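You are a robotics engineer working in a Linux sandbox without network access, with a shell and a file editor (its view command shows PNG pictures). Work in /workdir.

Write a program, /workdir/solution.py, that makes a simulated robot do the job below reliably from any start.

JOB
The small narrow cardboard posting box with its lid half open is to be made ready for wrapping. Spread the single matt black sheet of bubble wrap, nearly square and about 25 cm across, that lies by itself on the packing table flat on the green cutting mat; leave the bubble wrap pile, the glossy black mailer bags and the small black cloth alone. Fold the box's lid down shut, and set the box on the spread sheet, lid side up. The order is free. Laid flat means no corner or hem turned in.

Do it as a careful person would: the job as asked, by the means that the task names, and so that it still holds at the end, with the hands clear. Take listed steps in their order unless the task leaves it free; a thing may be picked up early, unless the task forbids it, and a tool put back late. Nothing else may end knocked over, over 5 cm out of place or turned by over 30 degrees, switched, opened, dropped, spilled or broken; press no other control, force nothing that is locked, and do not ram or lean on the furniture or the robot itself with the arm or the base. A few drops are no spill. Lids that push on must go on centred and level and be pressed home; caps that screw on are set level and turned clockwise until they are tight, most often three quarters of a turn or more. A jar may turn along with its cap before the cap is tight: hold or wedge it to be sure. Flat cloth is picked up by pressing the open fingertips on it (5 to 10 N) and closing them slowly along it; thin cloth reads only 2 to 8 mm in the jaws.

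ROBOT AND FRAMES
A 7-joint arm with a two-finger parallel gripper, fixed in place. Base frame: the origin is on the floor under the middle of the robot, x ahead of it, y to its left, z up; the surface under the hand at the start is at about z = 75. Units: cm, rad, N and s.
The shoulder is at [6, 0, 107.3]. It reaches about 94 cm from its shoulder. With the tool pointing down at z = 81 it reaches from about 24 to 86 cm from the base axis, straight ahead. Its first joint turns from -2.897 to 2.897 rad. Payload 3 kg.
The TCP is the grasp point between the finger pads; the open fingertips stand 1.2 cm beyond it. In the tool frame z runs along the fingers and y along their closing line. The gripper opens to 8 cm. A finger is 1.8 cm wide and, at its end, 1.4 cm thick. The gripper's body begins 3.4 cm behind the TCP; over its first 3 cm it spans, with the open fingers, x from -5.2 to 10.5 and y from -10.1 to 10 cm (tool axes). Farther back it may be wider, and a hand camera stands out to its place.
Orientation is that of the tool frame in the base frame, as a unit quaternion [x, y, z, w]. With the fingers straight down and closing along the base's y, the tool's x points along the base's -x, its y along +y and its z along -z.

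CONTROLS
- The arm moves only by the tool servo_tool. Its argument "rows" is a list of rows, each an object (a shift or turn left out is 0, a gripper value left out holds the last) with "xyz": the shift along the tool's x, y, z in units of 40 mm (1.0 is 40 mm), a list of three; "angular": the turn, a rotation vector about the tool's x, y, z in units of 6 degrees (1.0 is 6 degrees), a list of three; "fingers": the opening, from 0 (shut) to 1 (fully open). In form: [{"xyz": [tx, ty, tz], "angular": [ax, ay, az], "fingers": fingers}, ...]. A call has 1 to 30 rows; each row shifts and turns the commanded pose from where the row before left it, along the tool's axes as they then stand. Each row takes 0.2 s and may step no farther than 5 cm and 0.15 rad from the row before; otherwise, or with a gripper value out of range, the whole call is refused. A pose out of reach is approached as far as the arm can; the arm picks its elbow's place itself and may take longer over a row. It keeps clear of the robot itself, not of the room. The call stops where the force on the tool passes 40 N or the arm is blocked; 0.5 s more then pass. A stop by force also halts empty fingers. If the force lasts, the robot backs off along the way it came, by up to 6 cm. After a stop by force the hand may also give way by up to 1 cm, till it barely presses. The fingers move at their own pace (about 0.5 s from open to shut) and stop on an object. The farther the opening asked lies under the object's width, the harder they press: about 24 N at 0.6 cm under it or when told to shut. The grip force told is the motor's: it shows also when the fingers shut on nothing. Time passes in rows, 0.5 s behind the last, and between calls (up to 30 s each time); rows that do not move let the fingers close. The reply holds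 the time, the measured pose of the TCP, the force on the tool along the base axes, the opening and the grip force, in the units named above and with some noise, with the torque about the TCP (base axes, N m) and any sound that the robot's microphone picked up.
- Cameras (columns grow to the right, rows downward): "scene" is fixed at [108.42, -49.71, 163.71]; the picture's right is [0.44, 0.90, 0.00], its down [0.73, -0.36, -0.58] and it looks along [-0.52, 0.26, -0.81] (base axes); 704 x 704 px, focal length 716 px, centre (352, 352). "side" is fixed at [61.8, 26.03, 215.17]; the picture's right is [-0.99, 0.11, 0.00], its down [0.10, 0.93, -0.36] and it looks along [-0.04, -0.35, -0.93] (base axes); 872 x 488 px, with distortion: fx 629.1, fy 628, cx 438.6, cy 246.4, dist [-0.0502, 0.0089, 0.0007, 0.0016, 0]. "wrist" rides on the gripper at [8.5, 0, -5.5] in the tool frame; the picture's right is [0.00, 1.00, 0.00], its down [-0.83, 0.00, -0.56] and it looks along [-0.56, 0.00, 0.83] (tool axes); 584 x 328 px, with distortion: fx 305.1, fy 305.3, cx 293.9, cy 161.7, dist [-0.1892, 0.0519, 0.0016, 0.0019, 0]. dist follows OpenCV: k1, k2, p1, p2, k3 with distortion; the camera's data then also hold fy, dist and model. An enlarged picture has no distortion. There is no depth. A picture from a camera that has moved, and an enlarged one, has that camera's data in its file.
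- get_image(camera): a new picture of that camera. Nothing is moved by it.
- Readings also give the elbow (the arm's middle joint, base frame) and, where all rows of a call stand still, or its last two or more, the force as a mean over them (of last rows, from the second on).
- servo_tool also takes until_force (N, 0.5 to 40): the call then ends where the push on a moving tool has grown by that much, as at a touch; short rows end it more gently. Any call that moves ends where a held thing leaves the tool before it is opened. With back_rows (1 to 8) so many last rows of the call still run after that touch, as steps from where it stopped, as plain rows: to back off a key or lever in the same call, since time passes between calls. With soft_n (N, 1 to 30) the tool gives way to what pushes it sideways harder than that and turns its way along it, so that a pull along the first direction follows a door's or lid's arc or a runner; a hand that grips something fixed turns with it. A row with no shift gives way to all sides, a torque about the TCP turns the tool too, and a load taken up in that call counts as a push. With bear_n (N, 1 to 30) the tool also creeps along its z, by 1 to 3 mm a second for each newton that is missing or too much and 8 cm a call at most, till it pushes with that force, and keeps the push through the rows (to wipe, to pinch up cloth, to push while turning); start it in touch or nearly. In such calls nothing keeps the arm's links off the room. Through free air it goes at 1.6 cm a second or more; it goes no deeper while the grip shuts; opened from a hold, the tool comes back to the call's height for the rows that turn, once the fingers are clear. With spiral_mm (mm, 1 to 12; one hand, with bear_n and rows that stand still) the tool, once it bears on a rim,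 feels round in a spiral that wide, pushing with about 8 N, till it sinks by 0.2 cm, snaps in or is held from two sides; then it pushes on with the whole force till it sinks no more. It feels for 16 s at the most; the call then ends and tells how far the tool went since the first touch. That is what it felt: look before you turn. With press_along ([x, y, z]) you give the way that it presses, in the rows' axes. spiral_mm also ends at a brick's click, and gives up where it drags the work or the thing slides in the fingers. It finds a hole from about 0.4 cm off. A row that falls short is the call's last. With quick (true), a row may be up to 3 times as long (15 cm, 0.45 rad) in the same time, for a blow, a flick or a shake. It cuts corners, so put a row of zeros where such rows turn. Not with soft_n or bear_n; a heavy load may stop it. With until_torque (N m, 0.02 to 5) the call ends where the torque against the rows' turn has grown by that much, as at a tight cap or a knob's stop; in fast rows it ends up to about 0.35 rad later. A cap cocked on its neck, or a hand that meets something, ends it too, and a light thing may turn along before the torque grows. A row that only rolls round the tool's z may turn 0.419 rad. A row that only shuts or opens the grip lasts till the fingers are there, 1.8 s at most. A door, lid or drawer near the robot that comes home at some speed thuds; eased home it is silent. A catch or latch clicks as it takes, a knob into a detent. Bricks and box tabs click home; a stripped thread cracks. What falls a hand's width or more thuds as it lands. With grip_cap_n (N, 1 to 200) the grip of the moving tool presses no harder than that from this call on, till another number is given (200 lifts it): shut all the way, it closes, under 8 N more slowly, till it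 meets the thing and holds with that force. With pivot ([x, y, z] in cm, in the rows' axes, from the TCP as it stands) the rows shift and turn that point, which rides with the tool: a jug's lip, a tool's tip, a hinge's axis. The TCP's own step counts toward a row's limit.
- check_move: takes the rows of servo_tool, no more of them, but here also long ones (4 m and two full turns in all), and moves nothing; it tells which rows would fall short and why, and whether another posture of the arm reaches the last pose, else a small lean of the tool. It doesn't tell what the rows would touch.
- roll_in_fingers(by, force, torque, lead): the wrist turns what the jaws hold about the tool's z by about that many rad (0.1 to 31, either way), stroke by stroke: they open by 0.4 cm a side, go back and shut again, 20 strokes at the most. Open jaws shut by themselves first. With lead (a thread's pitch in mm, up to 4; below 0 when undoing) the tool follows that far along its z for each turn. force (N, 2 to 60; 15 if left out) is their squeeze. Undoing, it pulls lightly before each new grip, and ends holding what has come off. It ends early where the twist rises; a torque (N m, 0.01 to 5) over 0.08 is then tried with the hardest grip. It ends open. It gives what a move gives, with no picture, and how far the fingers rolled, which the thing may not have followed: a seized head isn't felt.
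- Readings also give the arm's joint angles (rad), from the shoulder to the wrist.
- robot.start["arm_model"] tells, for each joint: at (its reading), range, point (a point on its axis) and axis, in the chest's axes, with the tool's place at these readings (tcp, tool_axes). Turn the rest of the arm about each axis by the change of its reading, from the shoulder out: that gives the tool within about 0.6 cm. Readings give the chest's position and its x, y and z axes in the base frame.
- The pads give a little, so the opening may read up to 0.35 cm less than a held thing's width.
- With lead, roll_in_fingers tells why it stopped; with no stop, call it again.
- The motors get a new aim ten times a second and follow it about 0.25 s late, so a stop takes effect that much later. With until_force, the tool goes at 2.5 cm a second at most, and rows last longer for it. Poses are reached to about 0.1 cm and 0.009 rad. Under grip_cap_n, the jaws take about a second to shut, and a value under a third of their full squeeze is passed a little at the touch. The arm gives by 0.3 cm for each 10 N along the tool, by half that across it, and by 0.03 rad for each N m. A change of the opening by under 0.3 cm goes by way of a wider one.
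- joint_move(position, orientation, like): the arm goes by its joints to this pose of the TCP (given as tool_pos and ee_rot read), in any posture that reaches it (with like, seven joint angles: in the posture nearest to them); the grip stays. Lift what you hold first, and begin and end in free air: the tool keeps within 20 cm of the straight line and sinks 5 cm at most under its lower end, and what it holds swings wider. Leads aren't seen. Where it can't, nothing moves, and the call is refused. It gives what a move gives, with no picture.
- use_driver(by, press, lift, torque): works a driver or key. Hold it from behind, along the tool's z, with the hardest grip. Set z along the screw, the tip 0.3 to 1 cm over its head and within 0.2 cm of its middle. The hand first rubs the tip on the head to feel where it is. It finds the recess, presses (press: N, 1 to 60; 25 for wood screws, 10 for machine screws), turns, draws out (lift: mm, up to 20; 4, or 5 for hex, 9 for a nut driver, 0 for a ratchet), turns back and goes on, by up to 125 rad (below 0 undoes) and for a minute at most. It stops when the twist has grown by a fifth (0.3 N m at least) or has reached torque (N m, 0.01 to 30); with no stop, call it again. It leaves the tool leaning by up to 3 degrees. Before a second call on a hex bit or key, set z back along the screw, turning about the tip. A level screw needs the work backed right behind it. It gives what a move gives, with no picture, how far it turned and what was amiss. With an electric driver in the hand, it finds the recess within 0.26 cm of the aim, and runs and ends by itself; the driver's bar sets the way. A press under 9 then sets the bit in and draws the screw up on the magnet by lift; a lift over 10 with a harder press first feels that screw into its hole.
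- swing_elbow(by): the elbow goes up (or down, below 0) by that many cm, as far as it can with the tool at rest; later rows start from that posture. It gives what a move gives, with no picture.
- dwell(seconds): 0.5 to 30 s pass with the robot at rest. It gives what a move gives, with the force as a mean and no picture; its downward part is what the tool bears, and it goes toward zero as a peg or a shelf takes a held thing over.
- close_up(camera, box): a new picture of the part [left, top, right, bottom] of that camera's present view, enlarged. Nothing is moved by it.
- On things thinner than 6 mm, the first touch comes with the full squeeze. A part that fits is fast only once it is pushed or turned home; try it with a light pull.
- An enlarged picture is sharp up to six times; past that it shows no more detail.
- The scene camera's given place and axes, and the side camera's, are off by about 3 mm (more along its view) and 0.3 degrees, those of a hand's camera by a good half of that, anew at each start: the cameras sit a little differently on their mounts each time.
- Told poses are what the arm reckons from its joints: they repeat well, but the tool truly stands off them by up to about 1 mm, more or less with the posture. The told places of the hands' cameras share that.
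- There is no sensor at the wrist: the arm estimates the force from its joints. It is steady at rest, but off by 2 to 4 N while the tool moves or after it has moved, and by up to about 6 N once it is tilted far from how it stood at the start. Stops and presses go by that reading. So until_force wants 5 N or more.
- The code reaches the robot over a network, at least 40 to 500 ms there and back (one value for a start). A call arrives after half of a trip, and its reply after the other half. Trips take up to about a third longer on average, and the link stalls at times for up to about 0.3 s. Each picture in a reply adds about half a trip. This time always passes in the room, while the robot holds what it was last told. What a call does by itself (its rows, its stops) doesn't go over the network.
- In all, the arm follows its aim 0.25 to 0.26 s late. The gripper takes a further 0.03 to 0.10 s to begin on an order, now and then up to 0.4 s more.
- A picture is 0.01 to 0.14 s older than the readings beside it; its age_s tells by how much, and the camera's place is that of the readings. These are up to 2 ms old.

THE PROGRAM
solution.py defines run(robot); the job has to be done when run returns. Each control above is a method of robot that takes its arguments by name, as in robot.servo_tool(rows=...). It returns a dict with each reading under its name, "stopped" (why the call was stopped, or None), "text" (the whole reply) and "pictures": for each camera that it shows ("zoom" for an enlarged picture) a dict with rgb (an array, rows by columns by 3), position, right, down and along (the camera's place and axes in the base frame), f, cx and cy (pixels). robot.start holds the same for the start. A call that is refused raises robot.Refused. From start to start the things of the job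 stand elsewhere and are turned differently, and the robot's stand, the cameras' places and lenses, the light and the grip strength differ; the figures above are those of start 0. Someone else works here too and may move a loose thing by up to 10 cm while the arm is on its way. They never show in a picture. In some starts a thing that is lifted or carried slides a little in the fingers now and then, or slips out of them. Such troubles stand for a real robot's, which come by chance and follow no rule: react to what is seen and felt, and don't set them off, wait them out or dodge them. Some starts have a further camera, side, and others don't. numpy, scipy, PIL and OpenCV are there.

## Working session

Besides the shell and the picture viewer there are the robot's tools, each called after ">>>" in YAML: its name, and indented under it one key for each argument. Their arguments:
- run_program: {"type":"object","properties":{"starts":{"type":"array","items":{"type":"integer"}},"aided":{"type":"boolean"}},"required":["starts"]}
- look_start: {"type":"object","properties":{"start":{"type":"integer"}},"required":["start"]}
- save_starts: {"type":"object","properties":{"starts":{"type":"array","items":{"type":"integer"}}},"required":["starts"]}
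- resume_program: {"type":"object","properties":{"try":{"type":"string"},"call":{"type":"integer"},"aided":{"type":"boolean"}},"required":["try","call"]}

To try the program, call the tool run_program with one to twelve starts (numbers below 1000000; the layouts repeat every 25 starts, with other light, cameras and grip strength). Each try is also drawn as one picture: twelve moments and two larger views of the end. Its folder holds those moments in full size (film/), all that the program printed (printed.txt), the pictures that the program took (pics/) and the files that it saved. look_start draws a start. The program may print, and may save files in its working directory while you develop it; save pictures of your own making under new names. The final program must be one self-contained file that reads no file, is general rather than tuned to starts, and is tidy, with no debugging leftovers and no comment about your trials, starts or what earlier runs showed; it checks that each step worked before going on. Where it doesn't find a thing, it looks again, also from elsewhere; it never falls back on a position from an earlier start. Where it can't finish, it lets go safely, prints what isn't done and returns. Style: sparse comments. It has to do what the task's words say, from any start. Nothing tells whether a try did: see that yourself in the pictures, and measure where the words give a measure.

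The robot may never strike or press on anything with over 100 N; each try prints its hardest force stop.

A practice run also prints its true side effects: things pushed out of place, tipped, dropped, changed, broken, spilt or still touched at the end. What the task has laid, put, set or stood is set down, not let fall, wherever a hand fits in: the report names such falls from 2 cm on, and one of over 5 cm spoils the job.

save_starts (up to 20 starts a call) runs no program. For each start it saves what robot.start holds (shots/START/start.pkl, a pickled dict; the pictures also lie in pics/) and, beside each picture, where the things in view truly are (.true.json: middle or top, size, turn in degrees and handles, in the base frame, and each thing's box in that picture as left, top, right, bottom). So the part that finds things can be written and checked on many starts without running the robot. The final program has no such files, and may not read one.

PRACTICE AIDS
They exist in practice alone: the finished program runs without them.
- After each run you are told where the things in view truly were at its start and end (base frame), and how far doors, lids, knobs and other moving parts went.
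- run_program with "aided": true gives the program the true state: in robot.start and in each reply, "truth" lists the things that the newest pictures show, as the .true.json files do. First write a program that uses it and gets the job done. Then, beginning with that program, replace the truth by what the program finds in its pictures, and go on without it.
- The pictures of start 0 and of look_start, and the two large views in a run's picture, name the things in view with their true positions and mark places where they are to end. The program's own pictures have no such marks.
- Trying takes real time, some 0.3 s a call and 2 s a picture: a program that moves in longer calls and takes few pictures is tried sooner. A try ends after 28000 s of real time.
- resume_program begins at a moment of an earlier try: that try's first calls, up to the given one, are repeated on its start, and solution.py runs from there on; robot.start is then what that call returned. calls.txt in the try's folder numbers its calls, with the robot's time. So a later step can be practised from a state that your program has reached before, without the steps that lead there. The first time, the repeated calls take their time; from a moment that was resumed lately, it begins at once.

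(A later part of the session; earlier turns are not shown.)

View /workdir/runs/019_start1/film.png

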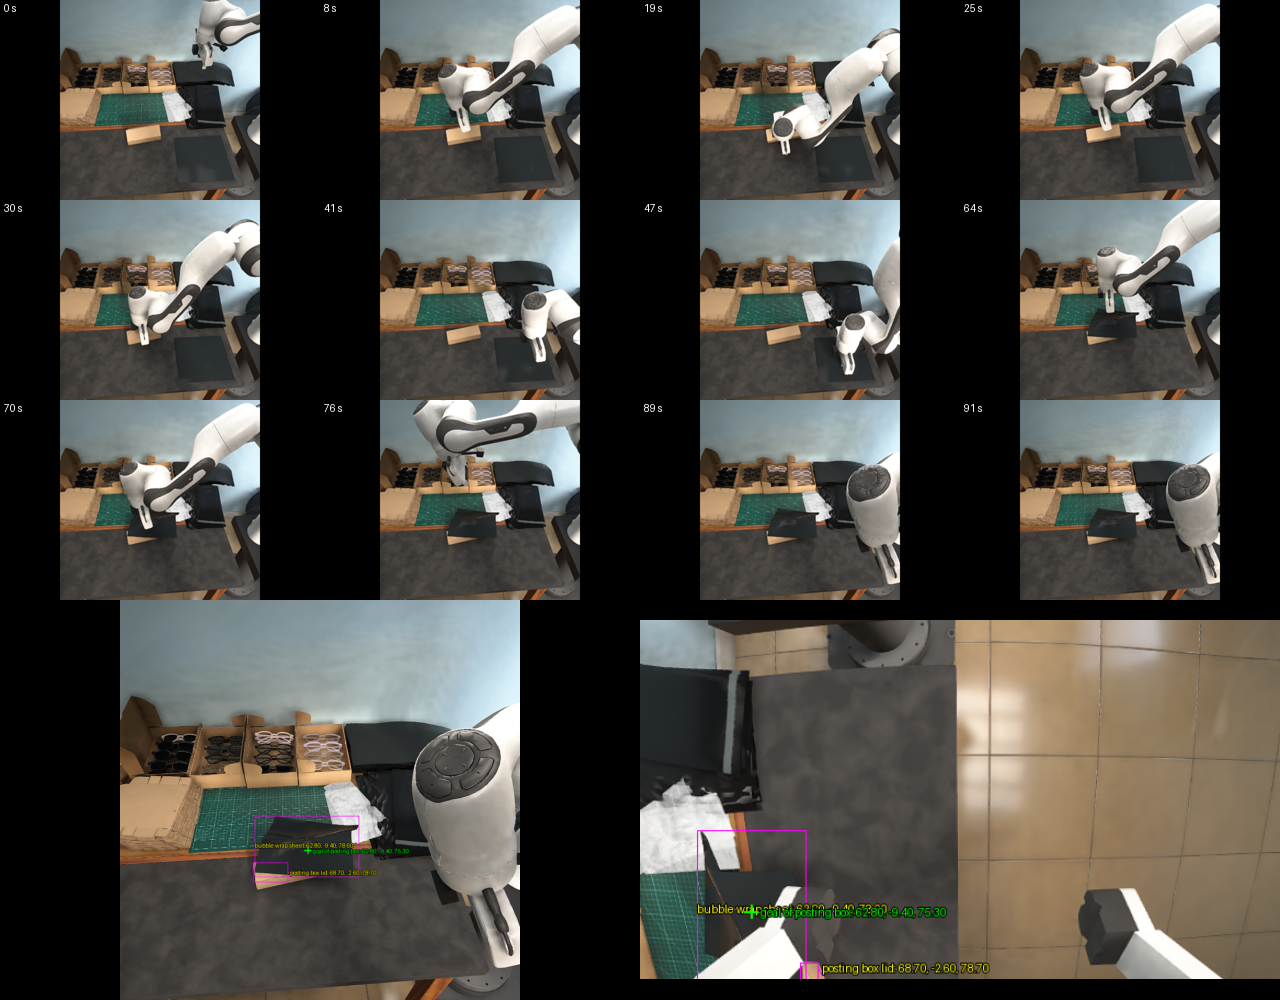

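>>> run_program:
  starts: [50,51,52,53,54,55,56,57]

```text
start 50: the program ran to its end; ended at 161 s after 87 calls; force stops 0; side effects: none; picture: runs/020_start50/film.png
truly, at the start (base frame, cm): bubble wrap sheet middle [41.0, 11.0, 75.2], its own corners [[53.7, 22.0, 75.2], [28.7, 22.5, 75.2], [28.3, 0.0, 75.2], [53.3, -0.5, 75.2]], 100% lying open; cutting mat top [77.0, -22.0, 75.2], turned 180.0 degrees; posting box lid middle [69.5, 5.2, 80.7], turned to 45.6 degrees (shut 90.0, open 0.0); posting box middle [69.5, 4.2, 75.1], turned -88.0 degrees; lid ear middle [61.6, 3.8, 79.4], turned to 90.0 degrees (shut 0.0, open 90.0); tuck flap middle [69.6, 2.2, 81.7], turned to 90.0 degrees (shut 0.0, open 105.0); corner tab middle [61.4, 2.6, 76.9], turned to 90.0 degrees (shut 0.0, open 90.0); corner tab middle [61.3, 5.3, 76.9], turned to 90.0 degrees (shut 0.0, open 90.0); box near end wall middle [61.1, 3.9, 76.6], turned to 90.0 degrees (shut 0.0, open 90.0); box front wall middle [69.6, 1.3, 76.8], turned to 90.0 degrees (shut 0.0, open 90.0); box back wall middle [69.4, 7.2, 76.9], turned to 90.0 degrees (shut 0.0, open 90.0); lid ear middle [77.4, 4.4, 79.4], turned to 90.0 degrees (shut 0.0, open 90.0); clear plastic bag middle [48.5, -21.3, 75.8], its own corners [[50.9, -10.4, 75.9], [42.0, -12.3, 76.2], [46.2, -32.8, 75.3], [55.2, -30.9, 75.9]], 100% lying open; clear plastic bag middle [51.3, -21.1, 75.3], its own corners [[54.8, -10.5, 75.5], [45.7, -11.4, 75.1], [47.8, -32.3, 75.1], [57.0, -31.4, 75.5]], 100% lying open; clear plastic bag middle [48.7, -21.6, 75.5], its own corners [[49.2, -10.4, 75.4], [40.8, -13.8, 76.4], [48.2, -33.2, 75.3], [56.7, -30.0, 75.9]], 100% lying open; corner tab middle [77.7, 3.1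, 76.9], turned to 90.0 degrees (shut 0.0, open 90.0)
truly, at the end (base frame, cm): bubble wrap sheet middle [75.8, -22.2, 75.4], its own corners [[88.5, -11.2, 75.4], [63.5, -10.7, 75.4], [63.0, -33.2, 75.4], [88.0, -33.7, 75.4]], 100% lying open; cutting mat top [77.0, -22.0, 75.2], turned 180.0 degrees; posting box lid middle [75.7, -22.3, 79.4], turned to 90.0 degrees (shut 90.0, open 0.0); tuck flap middle [75.7, -24.7, 78.0], turned to 104.8 degrees (shut 0.0, open 105.0); box back wall middle [75.7, -19.4, 77.6], turned to 90.0 degrees (shut 0.0, open 90.0); box front wall middle [75.7, -25.3, 77.4], turned to 90.0 degrees (shut 0.0, open 90.0); box near end wall middle [67.3, -22.3, 77.3], turned to 90.0 degrees (shut 0.0, open 90.0); corner tab middle [83.9, -21.0, 77.6], turned to 90.0 degrees (shut 0.0, open 90.0); corner tab middle [83.8, -23.8, 77.5], turned to 90.0 degrees (shut 0.0, open 90.0); box far end wall middle [84.1, -22.4, 77.3], turned to 90.0 degrees (shut 0.0, open 90.0); cutting mat middle [73.5, -25.9, 75.1], turned 180.0 degrees; grey rectangular glasses middle [73.1, -36.8, 76.8], turned -180.0 degrees; right temple arm middle [73.7, -37.3, 76.3], turned to 87.7 degrees (shut 88.0, open 0.0); left temple arm middle [72.7, -37.3, 75.7], turned to 85.0 degrees (shut 85.0, open 0.0); right stock box flap middle [64.0, -46.7, 84.1], turned to -3.0 degrees (shut 90.0, open 0.0); third stock box flap middle [80.3, -47.1, 83.6], turned to 2.0 degrees (shut 90.0, open 0.0)
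truly, parts that move: posting box lid turns from 90 (shut) to 0 (open) degrees: 45.6 at the start, 45.6 to 90 on the way, 90 at the end; lid ear turns from 0 (shut) to 90 (open) degrees: 90 at the start, 90 to 90 on the way, 90 at the end; tuck flap turns from 0 (shut) to 105 (open) degrees: 90 at the start, 90 to 105 on the way, 104.8 at the end; corner tab turns from 0 (shut) to 90 (open) degrees: 90 at the start, 90 to 90 on the way, 90 at the end; corner tab turns from 0 (shut) to 90 (open) degrees: 90 at the start, 90 to 90 on the way, 90 at the end; box near end wall turns from 0 (shut) to 90 (open) degrees: 90 at the start, 90 to 90 on the way, 90 at the end; box front wall turns from 0 (shut) to 90 (open) degrees: 90 at the start, 90 to 90 on the way, 90 at the end; box back wall turns from 0 (shut) to 90 (open) degrees: 90 at the start, 74.2 to 90 on the way, 90 at the end

start 51: the program ran to its end; ended at 147 s after 95 calls; force stops 0; side effects: none; picture: runs/020_start51/film.png
truly, at the start (base frame, cm): bubble wrap sheet middle [41.0, 11.0, 75.2], its own corners [[53.7, 22.0, 75.2], [28.7, 22.5, 75.2], [28.3, 0.0, 75.2], [53.3, -0.5, 75.2]], 100% lying open; cutting mat top [77.0, -22.0, 75.2], turned 180.0 degrees; posting box lid middle [68.6, -1.2, 80.7], turned to 45.6 degrees (shut 90.0, open 0.0); posting box middle [68.7, -2.1, 75.1], turned -83.0 degrees; black mailer bag middle [29.7, -21.0, 77.0], its own corners [[39.4, -6.9, 77.0], [25.2, -4.4, 77.1], [19.8, -35.9, 77.0], [34.0, -38.4, 77.1]], 100% lying open; black mailer bag middle [29.7, -20.6, 76.7], its own corners [[38.8, -6.0, 76.7], [24.4, -4.3, 76.7], [20.6, -36.0, 76.7], [34.9, -37.8, 76.8]], 100% lying open; black mailer pile middle [35.5, -21.0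, 75.8], turned 173.0 degrees; bubble wrap pile middle [26.2, -50.7, 75.1], turned 180.0 degrees; clear plastic bag middle [48.2, -25.1, 76.1], its own corners [[47.5, -14.0, 76.1], [39.5, -18.2, 76.5], [49.1, -36.7, 76.1], [57.2, -32.5, 76.2]], 100% lying open; clear plastic bag middle [48.5, -21.3, 75.8], its own corners [[50.9, -10.4, 75.9], [42.0, -12.3, 76.2], [46.2, -32.8, 75.3], [55.2, -30.9, 75.9]], 100% lying open; clear plastic bag middle [48.7, -21.6, 75.5], its own corners [[49.2, -10.4, 75.4], [40.8, -13.8, 76.4], [48.2, -33.2, 75.3], [56.7, -30.0, 75.9]], 100% lying open; clear plastic bag middle [51.3, -21.1, 75.3], its own corners [[54.8, -10.5, 75.5], [45.7, -11.4, 75.1], [47.8, -32.3, 75.1], [57.0, -31.4, 75.5]], 100% lying open; brown rectangular glasses middle [55.8, -36.8, 76.8], turned -180.0 degrees; left temple arm middle [55.4, -37.3, 75.7], turned to 85.0 degrees (shut 85.0, open 0.0); pink square glasses middle [55.8, -41.6, 76.8], turned -180.0 degrees; right temple arm middle [56.4, -37.3, 76.3], turned to 87.7 degrees (shut 88.0, open 0.0)
truly, at the end (base frame, cm): bubble wrap sheet middle [75.8, -22.0, 75.6], its own corners [[88.2, -10.7, 75.4], [63.3, -10.8, 75.4], [63.4, -33.3, 75.6], [88.3, -33.1, 75.7]], 100% lying open; cutting mat top [77.0, -22.0, 75.2], turned 180.0 degrees; posting box lid middle [76.0, -21.9, 79.4], turned to 90.0 degrees (shut 90.0, open 0.0); tuck flap middle [76.1, -24.4, 78.1], turned to 104.9 degrees (shut 0.0, open 105.0); box back wall middle [76.0, -19.1, 77.6], turned to 90.0 degrees (shut 0.0, open 90.0); box front wall middle [76.1, -25.0, 77.5], turned to 90.0 degrees (shut 0.0, open 90.0); box near end wall middle [67.7, -22.1, 77.2], turned to 90.0 degrees (shut 0.0, open 90.0); cutting mat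 middle [73.5, -25.9, 75.1], turned 180.0 degrees; grey rectangular glasses middle [73.1, -36.8, 76.8], turned -180.0 degrees; right temple arm middle [73.7, -37.3, 76.3], turned to 87.7 degrees (shut 88.0, open 0.0); left temple arm middle [72.7, -37.3, 75.7], turned to 85.0 degrees (shut 85.0, open 0.0); right stock box flap middle [64.0, -46.7, 84.1], turned to -3.0 degrees (shut 90.0, open 0.0); third stock box flap middle [80.3, -47.1, 83.6], turned to 2.0 degrees (shut 90.0, open 0.0); narrow black sunglasses middle [73.1, -41.0, 76.8], turned -180.0 degrees; right temple arm middle [73.7, -41.5, 76.3], turned to 87.7 degrees (shut 88.0, open 0.0); second stock box flap middle [82.5, -48.0, 83.4], turned to 0.0 degrees (shut 90.0, open 0.0)
truly, parts that move: posting box lid turns from 90 (shut) to 0 (open) degrees: 45.6 at the start, 45.6 to 90 on the way, 90 at the end; left temple arm turns from 85 (shut) to 0 (open) degrees: 85 at the start, 85 to 85 on the way, 85 at the end; right temple arm turns from 88 (shut) to 0 (open) degrees: 87.7 at the start, 87.7 to 87.7 on the way, 87.7 at the end; lid ear turns from 0 (shut) to 90 (open) degrees: 90 at the start, 90 to 90 on the way, 90 at the end; corner tab turns from 0 (shut) to 90 (open) degrees: 90 at the start, 90 to 90 on the way, 90 at the end; box near end wall turns from 0 (shut) to 90 (open) degrees: 90 at the start, 90 to 90 on the way, 90 at the end; corner tab turns from 0 (shut) to 90 (open) degrees: 90 at the start, 90 to 90 on the way, 90 at the end; tuck flap turns from 0 (shut) to 105 (open) degrees: 90 at the start, 90 to 105 on the way, 104.9 at the end

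start 52: the program ran to its end; ended at 166 s after 95 calls; force stops 0; side effects: none; picture: runs/020_start52/film.png
truly, at the start (base frame, cm): bubble wrap sheet middle [41.0, 16.0, 75.2], its own corners [[53.7, 27.0, 75.2], [28.7, 27.5, 75.2], [28.3, 5.0, 75.2], [53.3, 4.5, 75.2]], 100% lying open; cutting mat top [77.0, -17.0, 75.2], turned 180.0 degrees; posting box lid middle [70.1, 3.0, 80.7], turned to 45.6 degrees (shut 90.0, open 0.0); lid ear middle [62.7, 0.1, 79.4], turned to 90.0 degrees (shut 0.0, open 90.0); corner tab middle [62.1, 1.5, 76.9], turned to 90.0 degrees (shut 0.0, open 90.0); box near end wall middle [62.2, 0.1, 76.6], turned to 90.0 degrees (shut 0.0, open 90.0); corner tab middle [62.7, -1.2, 76.9], turned to 90.0 degrees (shut 0.0, open 90.0); black mailer bag middle [29.7, -15.6, 76.7], its own corners [[38.8, -1.0, 76.7], [24.4, 0.7, 76.7], [20.6, -31.0, 76.7], [34.9, -32.8, 76.8]], 100% lying open; black mailer bag middle [29.7, -16.0, 77.0], its own corners [[39.4, -1.9, 77.0], [25.2, 0.6, 77.1], [19.8, -30.9, 77.0], [34.0, -33.4, 77.1]], 100% lying open; black mailer pile middle [35.5, -16.0, 75.8], turned 173.0 degrees; tuck flap middle [70.8, 0.1, 81.7], turned to 90.0 degrees (shut 0.0, open 105.0); clear plastic bag middle [48.5, -16.3, 75.8], its own corners [[50.9, -5.4, 75.9], [42.0, -7.3, 76.2], [46.2, -27.8, 75.3], [55.2, -25.9, 75.9]], 100% lying open; clear plastic bag middle [48.7, -16.6, 75.5], its own corners [[49.2, -5.4, 75.4], [40.8, -8.8, 76.4], [48.2, -28.2, 75.3], [56.7, -25.0, 75.9]], 100% lying open
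truly, at the end (base frame, cm): bubble wrap sheet middle [75.6, -17.0, 75.6], its own corners [[88.2, -6.0, 75.5], [63.4, -5.6, 75.4], [63.0, -28.1, 75.4], [87.9, -28.5, 75.4]], 100% lying open; cutting mat top [77.0, -17.0, 75.2], turned 180.0 degrees; posting box lid middle [76.3, -17.2, 79.4], turned to 90.0 degrees (shut 90.0, open 0.0); tuck flap middle [76.3, -19.7, 78.1], turned to 104.9 degrees (shut 0.0, open 105.0); box back wall middle [76.2, -14.4, 77.6], turned to 90.0 degrees (shut 0.0, open 90.0); box front wall middle [76.3, -20.3, 77.5], turned to 90.0 degrees (shut 0.0, open 90.0); box near end wall middle [67.9, -17.4, 77.4], turned to 90.0 degrees (shut 0.0, open 90.0); box far end wall middle [84.7, -17.3, 77.2], turned to 90.0 degrees (shut 0.0, open 90.0); cutting mat middle [73.5, -20.9, 75.1], turned 180.0 degrees; grey rectangular glasses middle [73.1, -31.8, 76.8], turned -180.0 degrees; right temple arm middle [73.7, -32.3, 76.3], turned to 87.7 degrees (shut 88.0, open 0.0); left temple arm middle [72.7, -32.3, 75.7], turned to 85.0 degrees (shut 85.0, open 0.0); third stock box flap middle [80.3, -42.1, 83.6], turned to 2.0 degrees (shut 90.0, open 0.0); right stock box flap middle [64.0, -41.7, 84.1], turned to -3.0 degrees (shut 90.0, open 0.0); narrow black sunglasses middle [73.1, -36.0, 76.8], turned -180.0 degrees; second stock box flap middle [82.5, -43.0, 83.4], turned to 0.0 degrees (shut 90.0, open 0.0)
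truly, parts that move: posting box lid turns from 90 (shut) to 0 (open) degrees: 45.6 at the start, 45.6 to 90 on the way, 90 at the end; lid ear turns from 0 (shut) to 90 (open) degrees: 90 at the start, 90 to 90 on the way, 90 at the end; corner tab turns from 0 (shut) to 90 (open) degrees: 90 at the start, 90 to 90 on the way, 90 at the end; box near end wall turns from 0 (shut) to 90 (open) degrees: 90 at the start, 90 to 90 on the way, 90 at the end; corner tab turns from 0 (shut) to 90 (open) degrees: 90 at the start, 90 to 90 on the way, 90 at the end; tuck flap turns from 0 (shut) to 105 (open) degrees: 90 at the start, 90 to 105 on the way, 104.9 at the end; lid ear turns from 0 (shut) to 90 (open) degrees: 90 at the start, 90 to 90 on the way, 90 at the end; box front wall turns from 0 (shut) to 90 (open) degrees: 90 at the start, 90 to 90 on the way, 90 at the end

start 53: the program ran to its end; ended at 149 s after 95 calls; force stops 0; side effects: none; picture: runs/020_start53/film.png
truly, at the start (base frame, cm): bubble wrap sheet middle [41.0, 11.0, 75.2], its own corners [[53.7, 22.0, 75.2], [28.7, 22.5, 75.2], [28.3, 0.0, 75.2], [53.3, -0.5, 75.2]], 100% lying open; cutting mat top [77.0, -22.0, 75.2], turned -180.0 degrees; posting box lid middle [64.7, 0.5, 80.7], turned to 45.6 degrees (shut 90.0, open 0.0); posting box middle [65.1, -0.4, 75.1], turned -67.0 degrees; clear plastic bag middle [48.5, -21.3, 75.8], its own corners [[50.9, -10.3, 75.9], [42.0, -12.3, 76.2], [46.2, -32.7, 75.3], [55.2, -30.9, 75.9]], 100% lying open; clear plastic bag middle [48.7, -21.5, 75.5], its own corners [[49.2, -10.4, 75.4], [40.8, -13.8, 76.4], [48.2, -33.2, 75.3], [56.8, -30.0, 75.9]], 100% lying open; clear plastic bag middle [48.2, -25.0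, 76.1], its own corners [[47.5, -13.9, 76.1], [39.5, -18.2, 76.5], [49.1, -36.7, 76.1], [57.2, -32.5, 76.2]], 100% lying open; clear plastic bag middle [51.3, -21.1, 75.3], its own corners [[54.8, -10.5, 75.5], [45.7, -11.4, 75.1], [47.8, -32.3, 75.1], [57.0, -31.4, 75.5]], 100% lying open; black mailer pile middle [35.5, -21.0, 75.8], turned 173.0 degrees; lid ear middle [57.8, -3.6, 79.4], turned to 90.0 degrees (shut 0.0, open 90.0); black mailer bag middle [29.7, -21.0, 77.0], its own corners [[39.4, -6.8, 77.0], [25.2, -4.4, 77.1], [19.8, -35.9, 77.0], [34.1, -38.4, 77.1]], 100% lying open; black mailer bag middle [29.7, -20.6, 76.7], its own corners [[38.8, -6.0, 76.7], [24.4, -4.3, 76.7], [20.6, -36.0, 76.7], [35.0, -37.8, 76.8]], 100% lying open; corner tab middle [58.1, -4.9, 76.9], turned to 90.0 degrees (shut 0.0, open 90.0); box near end wall middle [57.4, -3.7, 76.6], turned to 90.0 degrees (shut 0.0, open 90.0); corner tab middle [57.0, -2.3, 76.9], turned to 90.0 degrees (shut 0.0, open 90.0); brown rectangular glasses middle [55.8, -36.8, 76.8], turned -180.0 degrees
truly, at the end (base frame, cm): bubble wrap sheet middle [75.7, -21.8, 75.4], its own corners [[88.3, -10.7, 75.4], [63.3, -10.4, 75.4], [63.1, -32.9, 75.4], [88.1, -33.2, 75.4]], 100% lying open; cutting mat top [77.0, -22.0, 75.2], turned 180.0 degrees; posting box lid middle [75.9, -21.8, 79.4], turned to 90.0 degrees (shut 90.0, open 0.0); posting box middle [75.9, -21.8, 75.8], turned -89.0 degrees; tuck flap middle [75.9, -24.3, 78.0], turned to 104.9 degrees (shut 0.0, open 105.0); box back wall middle [75.8, -18.9, 77.6], turned to 90.0 degrees (shut 0.0, open 90.0); box front wall middle [75.9, -24.8, 77.4], turned to 90.0 degrees (shut 0.0, open 90.0); box near end wall middle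 [67.5, -22.0, 77.3], turned to 90.0 degrees (shut 0.0, open 90.0); box far end wall middle [84.3, -21.8, 77.3], turned to 90.0 degrees (shut 0.0, open 90.0); cutting mat middle [73.5, -25.9, 75.1], turned 180.0 degrees; grey rectangular glasses middle [73.1, -36.8, 76.8], turned -180.0 degrees; right temple arm middle [73.7, -37.3, 76.3], turned to 87.7 degrees (shut 88.0, open 0.0); left temple arm middle [72.7, -37.3, 75.7], turned to 85.0 degrees (shut 85.0, open 0.0); right stock box flap middle [64.1, -46.7, 84.1], turned to -3.0 degrees (shut 90.0, open 0.0); third stock box flap middle [80.4, -47.1, 83.6], turned to 2.0 degrees (shut 90.0, open 0.0); narrow black sunglasses middle [73.1, -41.0, 76.8], turned -180.0 degrees
truly, parts that move: posting box lid turns from 90 (shut) to 0 (open) degrees: 45.6 at the start, 45.6 to 90 on the way, 90 at the end; lid ear turns from 0 (shut) to 90 (open) degrees: 90 at the start, 90 to 90 on the way, 90 at the end; corner tab turns from 0 (shut) to 90 (open) degrees: 90 at the start, 90 to 90 on the way, 90 at the end; box near end wall turns from 0 (shut) to 90 (open) degrees: 90 at the start, 90 to 90 on the way, 90 at the end; corner tab turns from 0 (shut) to 90 (open) degrees: 90 at the start, 90 to 90 on the way, 90 at the end; tuck flap turns from 0 (shut) to 105 (open) degrees: 90 at the start, 90 to 105 on the way, 104.9 at the end; box back wall turns from 0 (shut) to 90 (open) degrees: 90 at the start, 76.1 to 90 on the way, 90 at the end; lid ear turns from 0 (shut) to 90 (open) degrees: 90 at the start, 90 to 90 on the way, 90 at the end

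start 54: the program ran to its end; ended at 145 s after 95 calls; force stops 0; side effects: none; picture: runs/020_start54/film.png
truly, at the start (base frame, cm): bubble wrap sheet middle [41.0, 16.0, 75.2], its own corners [[53.7, 27.0, 75.2], [28.7, 27.5, 75.2], [28.3, 5.0, 75.2], [53.3, 4.5, 75.2]], 100% lying open; cutting mat top [77.0, -17.0, 75.2], turned 180.0 degrees; posting box lid middle [76.6, 8.1, 80.7], turned to 45.6 degrees (shut 90.0, open 0.0); posting box middle [76.2, 7.3, 75.1], turned -119.0 degrees; clear plastic bag middle [48.2, -20.1, 76.1], its own corners [[47.5, -9.0, 76.1], [39.5, -13.2, 76.5], [49.1, -31.7, 76.1], [57.2, -27.5, 76.2]], 100% lying open; clear plastic bag middle [48.5, -16.3, 75.8], its own corners [[50.9, -5.4, 75.9], [42.0, -7.3, 76.2], [46.2, -27.8, 75.3], [55.2, -25.9, 75.9]], 100% lying open; clear plastic bag middle [48.7, -16.6, 75.5], its own corners [[49.2, -5.4, 75.4], [40.8, -8.8, 76.4], [48.2, -28.2, 75.3], [56.7, -25.0, 75.9]], 100% lying open; black mailer pile middle [35.5, -16.0, 75.8], turned 173.0 degrees; black mailer bag middle [29.7, -16.0, 77.0], its own corners [[39.4, -1.9, 77.0], [25.2, 0.6, 77.1], [19.8, -30.9, 77.0], [34.0, -33.4, 77.1]], 100% lying open; black mailer bag middle [29.7, -15.6, 76.7], its own corners [[38.8, -1.0, 76.7], [24.4, 0.7, 76.7], [20.6, -31.0, 76.7], [34.9, -32.8, 76.8]], 100% lying open; clear plastic bag middle [51.3, -16.1, 75.3], its own corners [[54.8, -5.5, 75.5], [45.7, -6.4, 75.1], [47.8, -27.3, 75.1], [57.0, -26.4, 75.5]], 100% lying open; brown rectangular glasses middle [55.8, -31.8, 76.8], turned -180.0 degrees; right temple arm middle [56.4, -32.3, 76.3], turned to 87.7 degrees (shut 88.0, open 0.0); left temple arm middle [55.4, -32.3, 75.7], turned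 to 85.0 degrees (shut 85.0, open 0.0); pink square glasses middle [55.8, -36.6, 76.8], turned -180.0 degrees; right temple arm middle [56.4, -37.3, 76.2], turned to 87.7 degrees (shut 88.0, open 0.0)
truly, at the end (base frame, cm): bubble wrap sheet middle [75.6, -17.2, 75.5], its own corners [[88.3, -6.3, 75.4], [63.4, -5.7, 75.4], [62.9, -28.2, 75.4], [87.8, -28.8, 75.4]], 100% lying open; cutting mat top [77.0, -17.0, 75.2], turned 180.0 degrees; posting box lid middle [76.0, -17.5, 79.4], turned to 90.0 degrees (shut 90.0, open 0.0); posting box middle [76.0, -17.6, 75.8], turned -91.0 degrees; tuck flap middle [75.9, -20.0, 78.1], turned to 104.9 degrees (shut 0.0, open 105.0); box back wall middle [76.1, -14.7, 77.6], turned to 90.0 degrees (shut 0.0, open 90.0); box front wall middle [75.9, -20.6, 77.5], turned to 90.0 degrees (shut 0.0, open 90.0); box near end wall middle [67.6, -17.4, 77.3], turned to 90.0 degrees (shut 0.0, open 90.0); corner tab middle [84.2, -16.4, 77.6], turned to 90.0 degrees (shut 0.0, open 90.0); corner tab middle [84.1, -19.2, 77.5], turned to 90.0 degrees (shut 0.0, open 90.0); box far end wall middle [84.4, -17.8, 77.3], turned to 90.0 degrees (shut 0.0, open 90.0); cutting mat middle [73.5, -20.9, 75.1], turned 180.0 degrees; grey rectangular glasses middle [73.1, -31.8, 76.8], turned -180.0 degrees; right temple arm middle [73.7, -32.3, 76.3], turned to 87.7 degrees (shut 88.0, open 0.0); left temple arm middle [72.7, -32.3, 75.7], turned to 85.0 degrees (shut 85.0, open 0.0); third stock box flap middle [80.3, -42.1, 83.6], turned to 2.0 degrees (shut 90.0, open 0.0)
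truly, parts that move: posting box lid turns from 90 (shut) to 0 (open) degrees: 45.6 at the start, 45.6 to 90 on the way, 90 at the end; right temple arm turns from 88 (shut) to 0 (open) degrees: 87.7 at the start, 87.7 to 87.7 on the way, 87.7 at the end; left temple arm turns from 85 (shut) to 0 (open) degrees: 85 at the start, 85 to 85 on the way, 85 at the end; right temple arm turns from 88 (shut) to 0 (open) degrees: 87.7 at the start, 87.7 to 87.7 on the way, 87.7 at the end; tuck flap turns from 0 (shut) to 105 (open) degrees: 90 at the start, 90 to 105 on the way, 104.9 at the end; lid ear turns from 0 (shut) to 90 (open) degrees: 90 at the start, 90 to 90 on the way, 90 at the end; box front wall turns from 0 (shut) to 90 (open) degrees: 90 at the start, 90 to 90 on the way, 90 at the end; lid ear turns from 0 (shut) to 90 (open) degrees: 90 at the start, 90 to 90 on the way, 90 at the end

start 55: the program ran to its end; ended at 162 s after 95 calls; force stops 0; side effects: none; picture: runs/020_start55/film.png
truly, at the start (base frame, cm): bubble wrap sheet middle [41.0, 11.0, 75.2], its own corners [[53.7, 22.0, 75.2], [28.7, 22.5, 75.2], [28.3, 0.0, 75.2], [53.3, -0.5, 75.2]], 100% lying open; cutting mat top [77.0, -22.0, 75.2], turned 180.0 degrees; posting box lid middle [76.0, 2.2, 80.7], turned to 45.6 degrees (shut 90.0, open 0.0); posting box middle [76.2, 1.2, 75.1], turned -78.0 degrees; clear plastic bag middle [48.2, -25.1, 76.1], its own corners [[47.5, -14.0, 76.1], [39.5, -18.2, 76.5], [49.1, -36.7, 76.1], [57.2, -32.5, 76.2]], 100% lying open; clear plastic bag middle [48.5, -21.3, 75.8], its own corners [[50.9, -10.4, 75.9], [42.0, -12.3, 76.2], [46.2, -32.8, 75.3], [55.2, -30.9, 75.9]], 100% lying open; clear plastic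 bag middle [48.7, -21.6, 75.5], its own corners [[49.2, -10.4, 75.4], [40.8, -13.8, 76.4], [48.2, -33.2, 75.3], [56.7, -30.0, 75.9]], 100% lying open; clear plastic bag middle [51.3, -21.1, 75.3], its own corners [[54.8, -10.5, 75.5], [45.7, -11.4, 75.1], [47.8, -32.3, 75.1], [57.0, -31.4, 75.5]], 100% lying open; black mailer pile middle [35.5, -21.0, 75.8], turned 173.0 degrees; black mailer bag middle [29.7, -21.0, 77.0], its own corners [[39.4, -6.9, 77.0], [25.2, -4.4, 77.1], [19.8, -35.9, 77.0], [34.0, -38.4, 77.1]], 100% lying open; black mailer bag middle [29.7, -20.6, 76.7], its own corners [[38.8, -6.0, 76.7], [24.4, -4.3, 76.7], [20.6, -36.0, 76.7], [34.9, -37.8, 76.8]], 100% lying open; brown rectangular glasses middle [55.8, -36.8, 76.8], turned -180.0 degrees; right temple arm middle [56.4, -37.3, 76.3], turned to 87.7 degrees (shut 88.0, open 0.0); left temple arm middle [55.4, -37.3, 75.7], turned to 85.0 degrees (shut 85.0, open 0.0); pink square glasses middle [55.8, -41.6, 76.8], turned -180.0 degrees; right temple arm middle [56.4, -42.3, 76.2], turned to 87.7 degrees (shut 88.0, open 0.0)
truly, at the end (base frame, cm): bubble wrap sheet middle [75.5, -21.9, 75.5], its own corners [[88.1, -10.8, 75.4], [63.1, -10.6, 75.4], [63.0, -33.1, 75.4], [87.9, -33.2, 75.4]], 100% lying open; cutting mat top [77.0, -22.0, 75.2], turned 180.0 degrees; posting box lid middle [75.8, -22.1, 79.4], turned to 90.0 degrees (shut 90.0, open 0.0); tuck flap middle [75.8, -24.6, 78.1], turned to 104.8 degrees (shut 0.0, open 105.0); box back wall middle [75.9, -19.3, 77.6], turned to 90.0 degrees (shut 0.0, open 90.0); box front wall middle [75.8, -25.2, 77.5], turned to 90.0 degrees (shut 0.0, open 90.0); box near end wall middle [67.5, -22.2, 77.2], turned to 90.0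 degrees (shut 0.0, open 90.0); corner tab middle [84.0, -20.9, 77.6], turned to 90.0 degrees (shut 0.0, open 90.0); corner tab middle [84.0, -23.7, 77.6], turned to 90.0 degrees (shut 0.0, open 90.0); box far end wall middle [84.3, -22.3, 77.4], turned to 90.0 degrees (shut 0.0, open 90.0); cutting mat middle [73.5, -25.9, 75.1], turned 180.0 degrees; grey rectangular glasses middle [73.1, -36.8, 76.8], turned -180.0 degrees; right temple arm middle [73.7, -37.3, 76.3], turned to 87.7 degrees (shut 88.0, open 0.0); left temple arm middle [72.7, -37.3, 75.7], turned to 85.0 degrees (shut 85.0, open 0.0); third stock box flap middle [80.3, -47.1, 83.6], turned to 2.0 degrees (shut 90.0, open 0.0); right stock box flap middle [64.0, -46.7, 84.1], turned to -3.0 degrees (shut 90.0, open 0.0)
truly, parts that move: posting box lid turns from 90 (shut) to 0 (open) degrees: 45.6 at the start, 45.6 to 90 on the way, 90 at the end; right temple arm turns from 88 (shut) to 0 (open) degrees: 87.7 at the start, 87.7 to 87.7 on the way, 87.7 at the end; left temple arm turns from 85 (shut) to 0 (open) degrees: 85 at the start, 85 to 85 on the way, 85 at the end; right temple arm turns from 88 (shut) to 0 (open) degrees: 87.7 at the start, 87.7 to 87.7 on the way, 87.7 at the end; tuck flap turns from 0 (shut) to 105 (open) degrees: 90 at the start, 90 to 105 on the way, 104.8 at the end; lid ear turns from 0 (shut) to 90 (open) degrees: 90 at the start, 90 to 90 on the way, 90 at the end; corner tab turns from 0 (shut) to 90 (open) degrees: 90 at the start, 90 to 90 on the way, 90 at the end; box near end wall turns from 0 (shut) to 90 (open) degrees: 90 at the start, 90 to 90 on the way, 90 at the end

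start 56: the program ran to its end; ended at 166 s after 87 calls; force stops 0; side effects: none; picture: runs/020_start56/film.png
truly, at the start (base frame, cm): bubble wrap sheet middle [41.0, 11.0, 75.2], its own corners [[53.7, 22.0, 75.2], [28.7, 22.5, 75.2], [28.3, 0.0, 75.2], [53.3, -0.5, 75.2]], 100% lying open; cutting mat top [77.0, -22.0, 75.2], turned -180.0 degrees; posting box lid middle [61.1, -1.4, 80.7], turned to 45.6 degrees (shut 90.0, open 0.0); posting box middle [60.3, -1.0, 75.1], turned 154.0 degrees; bubble wrap pile middle [26.2, -50.7, 75.1], turned 180.0 degrees; black mailer bag middle [29.7, -21.0, 77.0], its own corners [[39.4, -6.8, 77.0], [25.2, -4.4, 77.1], [19.8, -35.9, 77.0], [34.1, -38.4, 77.1]], 100% lying open; pink square glasses middle [55.8, -41.5, 76.8], turned -180.0 degrees; black mailer bag middle [29.7, -20.6, 76.7], its own corners [[38.8, -6.0, 76.7], [24.4, -4.3, 76.7], [20.6, -36.0, 76.7], [35.0, -37.8, 76.8]], 100% lying open; smoky oval glasses middle [55.7, -46.4, 76.7], turned -180.0 degrees; black mailer pile middle [35.5, -21.0, 75.8], turned 173.0 degrees; brown rectangular glasses middle [55.8, -36.8, 76.8], turned -180.0 degrees; left temple arm middle [55.4, -42.3, 75.6], turned to 85.0 degrees (shut 85.0, open 0.0); right stock box middle [56.4, -46.6, 78.0], turned -180.0 degrees; clear plastic bag middle [48.2, -25.0, 76.1], its own corners [[47.5, -13.9, 76.1], [39.5, -18.2, 76.5], [49.1, -36.7, 76.1], [57.2, -32.5, 76.2]], 100% lying open; right temple arm middle [56.4, -42.3, 76.2], turned to 87.7 degrees (shut 88.0, open 0.0); left temple arm middle [55.4, -37.3, 75.7], turned to 85.0 degrees (shut 85.0, open 0.0)
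truly, at the end (base frame, cm): bubble wrap sheet middle [75.9, -22.2, 75.5], its own corners [[88.2, -10.8, 75.4], [63.3, -11.1, 75.4], [63.5, -33.5, 75.4], [88.4, -33.3, 75.5]], 100% lying open; cutting mat top [77.0, -22.0, 75.2], turned 180.0 degrees; posting box lid middle [76.0, -22.0, 79.4], turned to 90.0 degrees (shut 90.0, open 0.0); posting box middle [76.0, -21.9, 75.8], turned 91.0 degrees; tuck flap middle [76.0, -19.5, 78.1], turned to 104.9 degrees (shut 0.0, open 105.0); box back wall middle [76.0, -24.8, 77.7], turned to 90.0 degrees (shut 0.0, open 90.0); lid ear middle [68.1, -22.3, 77.8], turned to 90.0 degrees (shut 0.0, open 90.0); box front wall middle [76.0, -18.9, 77.5], turned to 90.0 degrees (shut 0.0, open 90.0); box far end wall middle [67.6, -22.0, 77.3], turned to 90.0 degrees (shut 0.0, open 90.0); cutting mat middle [73.5, -25.9, 75.1], turned 180.0 degrees; grey rectangular glasses middle [73.1, -36.8, 76.8], turned -180.0 degrees; right temple arm middle [73.7, -37.3, 76.3], turned to 87.7 degrees (shut 88.0, open 0.0); left temple arm middle [72.7, -37.3, 75.7], turned to 85.0 degrees (shut 85.0, open 0.0); right stock box flap middle [64.1, -46.7, 84.1], turned to -3.0 degrees (shut 90.0, open 0.0); third stock box flap middle [80.4, -47.1, 83.6], turned to 2.0 degrees (shut 90.0, open 0.0); narrow black sunglasses middle [73.1, -41.0, 76.8], turned -180.0 degrees
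truly, parts that move: posting box lid turns from 90 (shut) to 0 (open) degrees: 45.6 at the start, 45.6 to 90 on the way, 90 at the end; left temple arm turns from 85 (shut) to 0 (open) degrees: 85 at the start, 85 to 85 on the way, 85 at the end; right temple arm turns from 88 (shut) to 0 (open) degrees: 87.7 at the start, 87.7 to 87.7 on the way, 87.7 at the end; left temple arm turns from 85 (shut) to 0 (open) degrees: 85 at the start, 85 to 85 on the way, 85 at the end; tuck flap turns from 0 (shut) to 105 (open) degrees: 90 at the start, 90 to 105 on the way, 104.9 at the end; lid ear turns from 0 (shut) to 90 (open) degrees: 90 at the start, 90 to 90 on the way, 90 at the end; box front wall turns from 0 (shut) to 90 (open) degrees: 90 at the start, 90 to 90 on the way, 90 at the end; lid ear turns from 0 (shut) to 90 (open) degrees: 90 at the start, 90 to 90 on the way, 90 at the end

start 57: the program ran to its end; ended at 162 s after 95 calls; force stops 0; side effects: none; picture: runs/020_start57/film.png
truly, at the start (base frame, cm): bubble wrap sheet middle [41.0, 11.0, 75.2], its own corners [[53.7, 22.0, 75.2], [28.7, 22.5, 75.2], [28.3, 0.0, 75.2], [53.3, -0.5, 75.2]], 100% lying open; cutting mat top [77.0, -22.0, 75.2], turned -180.0 degrees; posting box lid middle [62.8, 1.3, 80.7], turned to 45.6 degrees (shut 90.0, open 0.0); posting box middle [63.2, 0.4, 75.1], turned -66.0 degrees; black mailer bag middle [29.7, -21.0, 77.0], its own corners [[39.4, -6.8, 77.0], [25.2, -4.4, 77.1], [19.8, -35.9, 77.0], [34.1, -38.4, 77.1]], 100% lying open; black mailer bag middle [29.7, -20.6, 76.7], its own corners [[38.8, -6.0, 76.7], [24.4, -4.3, 76.7], [20.6, -36.0, 76.7], [35.0, -37.8, 76.8]], 100% lying open; black mailer pile middle [35.5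, -21.0, 75.8], turned 173.0 degrees; lid ear middle [56.0, -2.9, 79.4], turned to 90.0 degrees (shut 0.0, open 90.0); clear plastic bag middle [48.5, -21.3, 75.8], its own corners [[50.9, -10.3, 75.9], [42.0, -12.3, 76.2], [46.2, -32.7, 75.3], [55.2, -30.9, 75.9]], 100% lying open; clear plastic bag middle [48.7, -21.5, 75.5], its own corners [[49.2, -10.4, 75.4], [40.8, -13.8, 76.4], [48.2, -33.2, 75.3], [56.8, -30.0, 75.9]], 100% lying open; corner tab middle [55.2, -1.6, 76.9], turned to 90.0 degrees (shut 0.0, open 90.0); corner tab middle [56.3, -4.2, 76.9], turned to 90.0 degrees (shut 0.0, open 90.0); clear plastic bag middle [48.2, -25.0, 76.1], its own corners [[47.5, -13.9, 76.1], [39.5, -18.2, 76.5], [49.1, -36.7, 76.1], [57.2, -32.5, 76.2]], 100% lying open; box near end wall middle [55.5, -3.0, 76.6], turned to 90.0 degrees (shut 0.0, open 90.0); clear plastic bag middle [51.3, -21.1, 75.3], its own corners [[54.8, -10.5, 75.5], [45.7, -11.4, 75.1], [47.8, -32.3, 75.1], [57.0, -31.4, 75.5]], 100% lying open; tuck flap middle [64.0, -1.4, 81.7], turned to 90.0 degrees (shut 0.0, open 105.0)
truly, at the end (base frame, cm): bubble wrap sheet middle [75.9, -22.0, 75.5], its own corners [[88.3, -10.7, 75.4], [63.5, -10.7, 75.4], [63.4, -33.1, 75.4], [88.3, -33.2, 75.4]], 100% lying open; cutting mat top [77.0, -22.0, 75.2], turned -180.0 degrees; posting box lid middle [75.9, -22.1, 79.4], turned to 90.0 degrees (shut 90.0, open 0.0); tuck flap middle [75.8, -24.6, 78.1], turned to 104.9 degrees (shut 0.0, open 105.0); box back wall middle [75.9, -19.2, 77.7], turned to 90.0 degrees (shut 0.0, open 90.0); lid ear middle [67.9, -21.9, 77.8], turned to 90.0 degrees (shut 0.0, open 90.0); box front wall middle [75.8, -25.1, 77.4], turned to 90.0 degrees (shut 0.0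, open 90.0); box near end wall middle [67.4, -22.1, 77.3], turned to 90.0 degrees (shut 0.0, open 90.0); box far end wall middle [84.2, -22.2, 77.3], turned to 90.0 degrees (shut 0.0, open 90.0); cutting mat middle [73.5, -25.9, 75.1], turned -180.0 degrees; grey rectangular glasses middle [73.1, -36.8, 76.8], turned -180.0 degrees; right temple arm middle [73.7, -37.3, 76.3], turned to 87.6 degrees (shut 88.0, open 0.0); left temple arm middle [72.7, -37.3, 75.7], turned to 85.0 degrees (shut 85.0, open 0.0); right stock box flap middle [64.1, -46.7, 84.1], turned to -3.0 degrees (shut 90.0, open 0.0); third stock box flap middle [80.4, -47.1, 83.6], turned to 2.0 degrees (shut 90.0, open 0.0); narrow black sunglasses middle [73.1, -41.0, 76.8], turned -180.0 degrees
truly, parts that move: posting box lid turns from 90 (shut) to 0 (open) degrees: 45.6 at the start, 45.6 to 90 on the way, 90 at the end; lid ear turns from 0 (shut) to 90 (open) degrees: 90 at the start, 90 to 90 on the way, 90 at the end; corner tab turns from 0 (shut) to 90 (open) degrees: 90 at the start, 90 to 90 on the way, 90 at the end; corner tab turns from 0 (shut) to 90 (open) degrees: 90 at the start, 90 to 90 on the way, 90 at the end; box near end wall turns from 0 (shut) to 90 (open) degrees: 90 at the start, 90 to 90 on the way, 90 at the end; tuck flap turns from 0 (shut) to 105 (open) degrees: 90 at the start, 90 to 105 on the way, 104.9 at the end; box back wall turns from 0 (shut) to 90 (open) degrees: 90 at the start, 74.2 to 90 on the way, 90 at the end; lid ear turns from 0 (shut) to 90 (open) degrees: 90 at the start, 90 to 90 on the way, 90 at the end
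```

```bash
cd /workdir; for s in 50 51 52 53 54 55 56 57; do echo "== $s"; grep -E "left the tool|thud|>> (track|set down|pinch|carried|sheet|press)" runs/020_start$s/trace.txt | sed 's/   >> //' | tr '\n' '|' | cut -c1-700; echo; done
```

```text
== 50
track [-0.03 -0.02] -0.5 0.96|track [-0.08 -0.3 ] 0.3 0.73|22 move press_lid 34.5 [69.42, 3.99, 80.22] [0.0, -2.1, 0.1] 0.0 None ['heard: thud']|press True 5.02|sheet [40.92 11.  ] -0.9 [25.12 22.59] [1. 1. 1. 1.]|pinch [41.02 11.06 76.61] 0.39|carried [ 75.64 -21.9   92.85] 0.39|sheet [ 75.7 -22.1] -0.5 [24.76 21.98] [1. 1. 1. 1.]|track [-0.12 -0.06] 0.1 0.96|set down [ 75.74 -22.13  77.53] 6.08|77 move press_lid 147.8 [75.79, -22.22, 80.72] [2.7, -1.5, -0.3] 0.0 None ['heard: thud']|press True 5.07|sheet [ 75.74 -22.25] -0.5 [24.73 22.2 ] [1.   1.   1.   0.99]|

== 51
track [-0.1   0.03] -0.6 0.89|track [ 0.01 -0.14] 0.5 0.73|22 move press_lid 30.0 [68.44, -2.27, 80.26] [2.8, 0.0, 0.3] 0.0 None ['heard: thud']|press True 5.02|sheet [40.83 11.02] -1.0 [25.4  22.81] [1. 1. 1. 1.]|pinch [40.81 11.05 76.67] 0.6|carried [ 75.87 -21.92  92.9 ] 0.49|sheet [ 76.25 -22.08] -4.9 [25.3  21.57] [1. 1. 1. 1.]|sheet [ 75.65 -21.96] 0.5 [25.21 21.44] [1. 1. 1. 1.]|track [-0.28 -0.06] -0.0 0.96|set down [ 75.7  -21.93  77.56] 6.08|press True 5.06|sheet [ 75.63 -22.38] 0.7 [24.84 22.91] [1.   1.   1.   0.98]|

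== 52
track [0.16 0.11] -0.6 0.91|track [-0.03 -0.25] 0.1 0.73|22 move press_lid 32.0 [70.3, 1.69, 80.21] [-0.8, -2.4, 0.3] 0.0 None ['heard: thud']|press True 5.07|sheet [41.18 15.85] -1.4 [25.4  22.85] [1. 1. 1. 1.]|pinch [41.18 15.87 76.66] 0.61|carried [ 75.84 -17.34  93.07] 0.61|sheet [ 76.66 -18.21] -7.0 [25.49 22.21] [1.   1.   1.   0.97]|sheet [ 75.94 -17.33] 0.1 [25.52 21.91] [1.   1.   1.   0.98]|track [-0.17  0.06] -0.1 0.88|set down [ 76.13 -17.39  77.55] 6.08|press True 5.09|sheet [ 75.68 -17.44] -0.6 [24.89 22.82] [1. 1. 1. 1.]|

== 53
track [-0.06 -0.06] 0.1 0.96|track [ 0.11 -0.15] -0.1 0.74|22 move press_lid 30.3 [65.32, -0.43, 80.16] [-0.2, -0.2, 2.0] 0.0 None ['heard: thud']|press True 4.99|sheet [41.11 11.05] -1.1 [25.08 22.62] [1. 1. 1. 1.]|pinch [41.21 11.07 76.59] 0.4|carried [ 75.99 -21.55  93.03] 0.4|sheet [ 75.76 -20.54] -0.5 [24.88 21.77] [1. 1. 1. 1.]|sheet [ 75.82 -21.81] 0.1 [24.96 21.69] [1.   1.   1.   0.99]|track [-0.12 -0.07] 0.2 0.96|set down [ 75.95 -21.71  77.49] 6.08|press True 5.04|sheet [ 75.76 -21.91] -0.4 [24.78 22.07] [1. 1. 1. 1.]|

== 54
track [ 0.13 -0.08] -0.1 0.93|track [-0.21 -0.41] 0.1 0.72|22 move press_lid 29.9 [76.02, 6.5, 80.09] [0.9, 0.1, 0.2] 0.0 None ['heard: thud']|press True 5.06|sheet [41.27 15.75] -1.0 [25.31 22.71] [1. 1. 1. 1.]|pinch [41.36 15.75 76.65] 0.63|carried [ 75.94 -17.43  92.85] 0.63|sheet [ 76.87 -17.36] -6.1 [25.5  21.75] [1.   1.   1.   0.98]|sheet [ 76.08 -17.35] -1.0 [25.46 21.8 ] [1.   1.   1.   0.98]|track [-0.06 -0.02] 0.0 0.96|set down [ 76.16 -17.48  77.57] 6.09|press True 5.07|sheet [ 75.91 -17.7 ] -1.1 [24.83 22.41] [1. 1. 1. 1.]|

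== 55
track [-0.05  0.12] -0.6 0.93|track [-0.  -0.3] -0.0 0.72|22 move press_lid 33.9 [76.27, 0.66, 80.17] [0.0, -0.1, 0.6] 0.0 None ['heard: thud']|press True 4.91|sheet [41.18 10.86] -1.2 [25.27 22.71] [1. 1. 1. 1.]|pinch [41.19 10.84 76.57] 0.7|carried [ 75.87 -22.24  92.96] 0.64|sheet [ 76.41 -22.58] -5.2 [25.12 21.79] [1.   1.   1.   0.98]|sheet [ 75.94 -22.25] -0.4 [25.04 21.65] [1.   1.   1.   0.98]|track [-0.32 -0.16] -0.1 0.91|set down [ 75.97 -22.27  77.52] 6.09|press True 4.92|sheet [ 75.64 -22.37] -0.4 [24.81 22.4 ] [1. 1. 1. 1.]|

== 56
track [ 0.16 -0.02] 1.1 0.89|track [-0.33  0.09] -0.3 0.71|22 move press_lid 36.6 [59.89, -0.69, 80.17] [-0.3, -0.1, 2.2] 0.0 None ['heard: thud']|press True 5.02|sheet [41.05 11.  ] -1.0 [25.14 22.6 ] [1. 1. 1. 1.]|pinch [41.13 10.95 76.64] 0.65|carried [ 75.77 -21.72  93.11] 0.65|sheet [ 75.87 -21.98] 0.4 [24.9  21.74] [1. 1. 1. 1.]|track [-0.07 -0.21] -0.0 0.96|set down [ 76.01 -21.92  77.62] 6.08|press True 5.02|sheet [ 75.91 -22.22] 0.7 [24.71 22.34] [1. 1. 1. 1.]|

== 57
track [-0.14 -0.1 ] -0.3 0.96|track [ 0.02 -0.16] 0.1 0.76|22 move press_lid 33.4 [63.31, 0.17, 80.21] [-0.6, -1.1, -0.7] 0.0 None ['heard: thud']|press True 5.04|sheet [41.13 11.11] -1.1 [25.18 22.53] [1. 1. 1. 1.]|pinch [41.18 11.17 76.69] 0.73|carried [ 75.88 -21.79  92.96] 0.65|sheet [ 75.41 -22.7 ] -5.9 [24.86 21.73] [1. 1. 1. 1.]|sheet [ 75.84 -22.07] -0.4 [24.87 21.54] [1. 1. 1. 1.]|track [-0.19 -0.21] 0.3 0.95|set down [ 75.87 -22.03  77.21] 6.09|press True 5.07|sheet [ 75.97 -22.08] -0.2 [24.68 22.23] [1. 1. 1. 1.]|
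```

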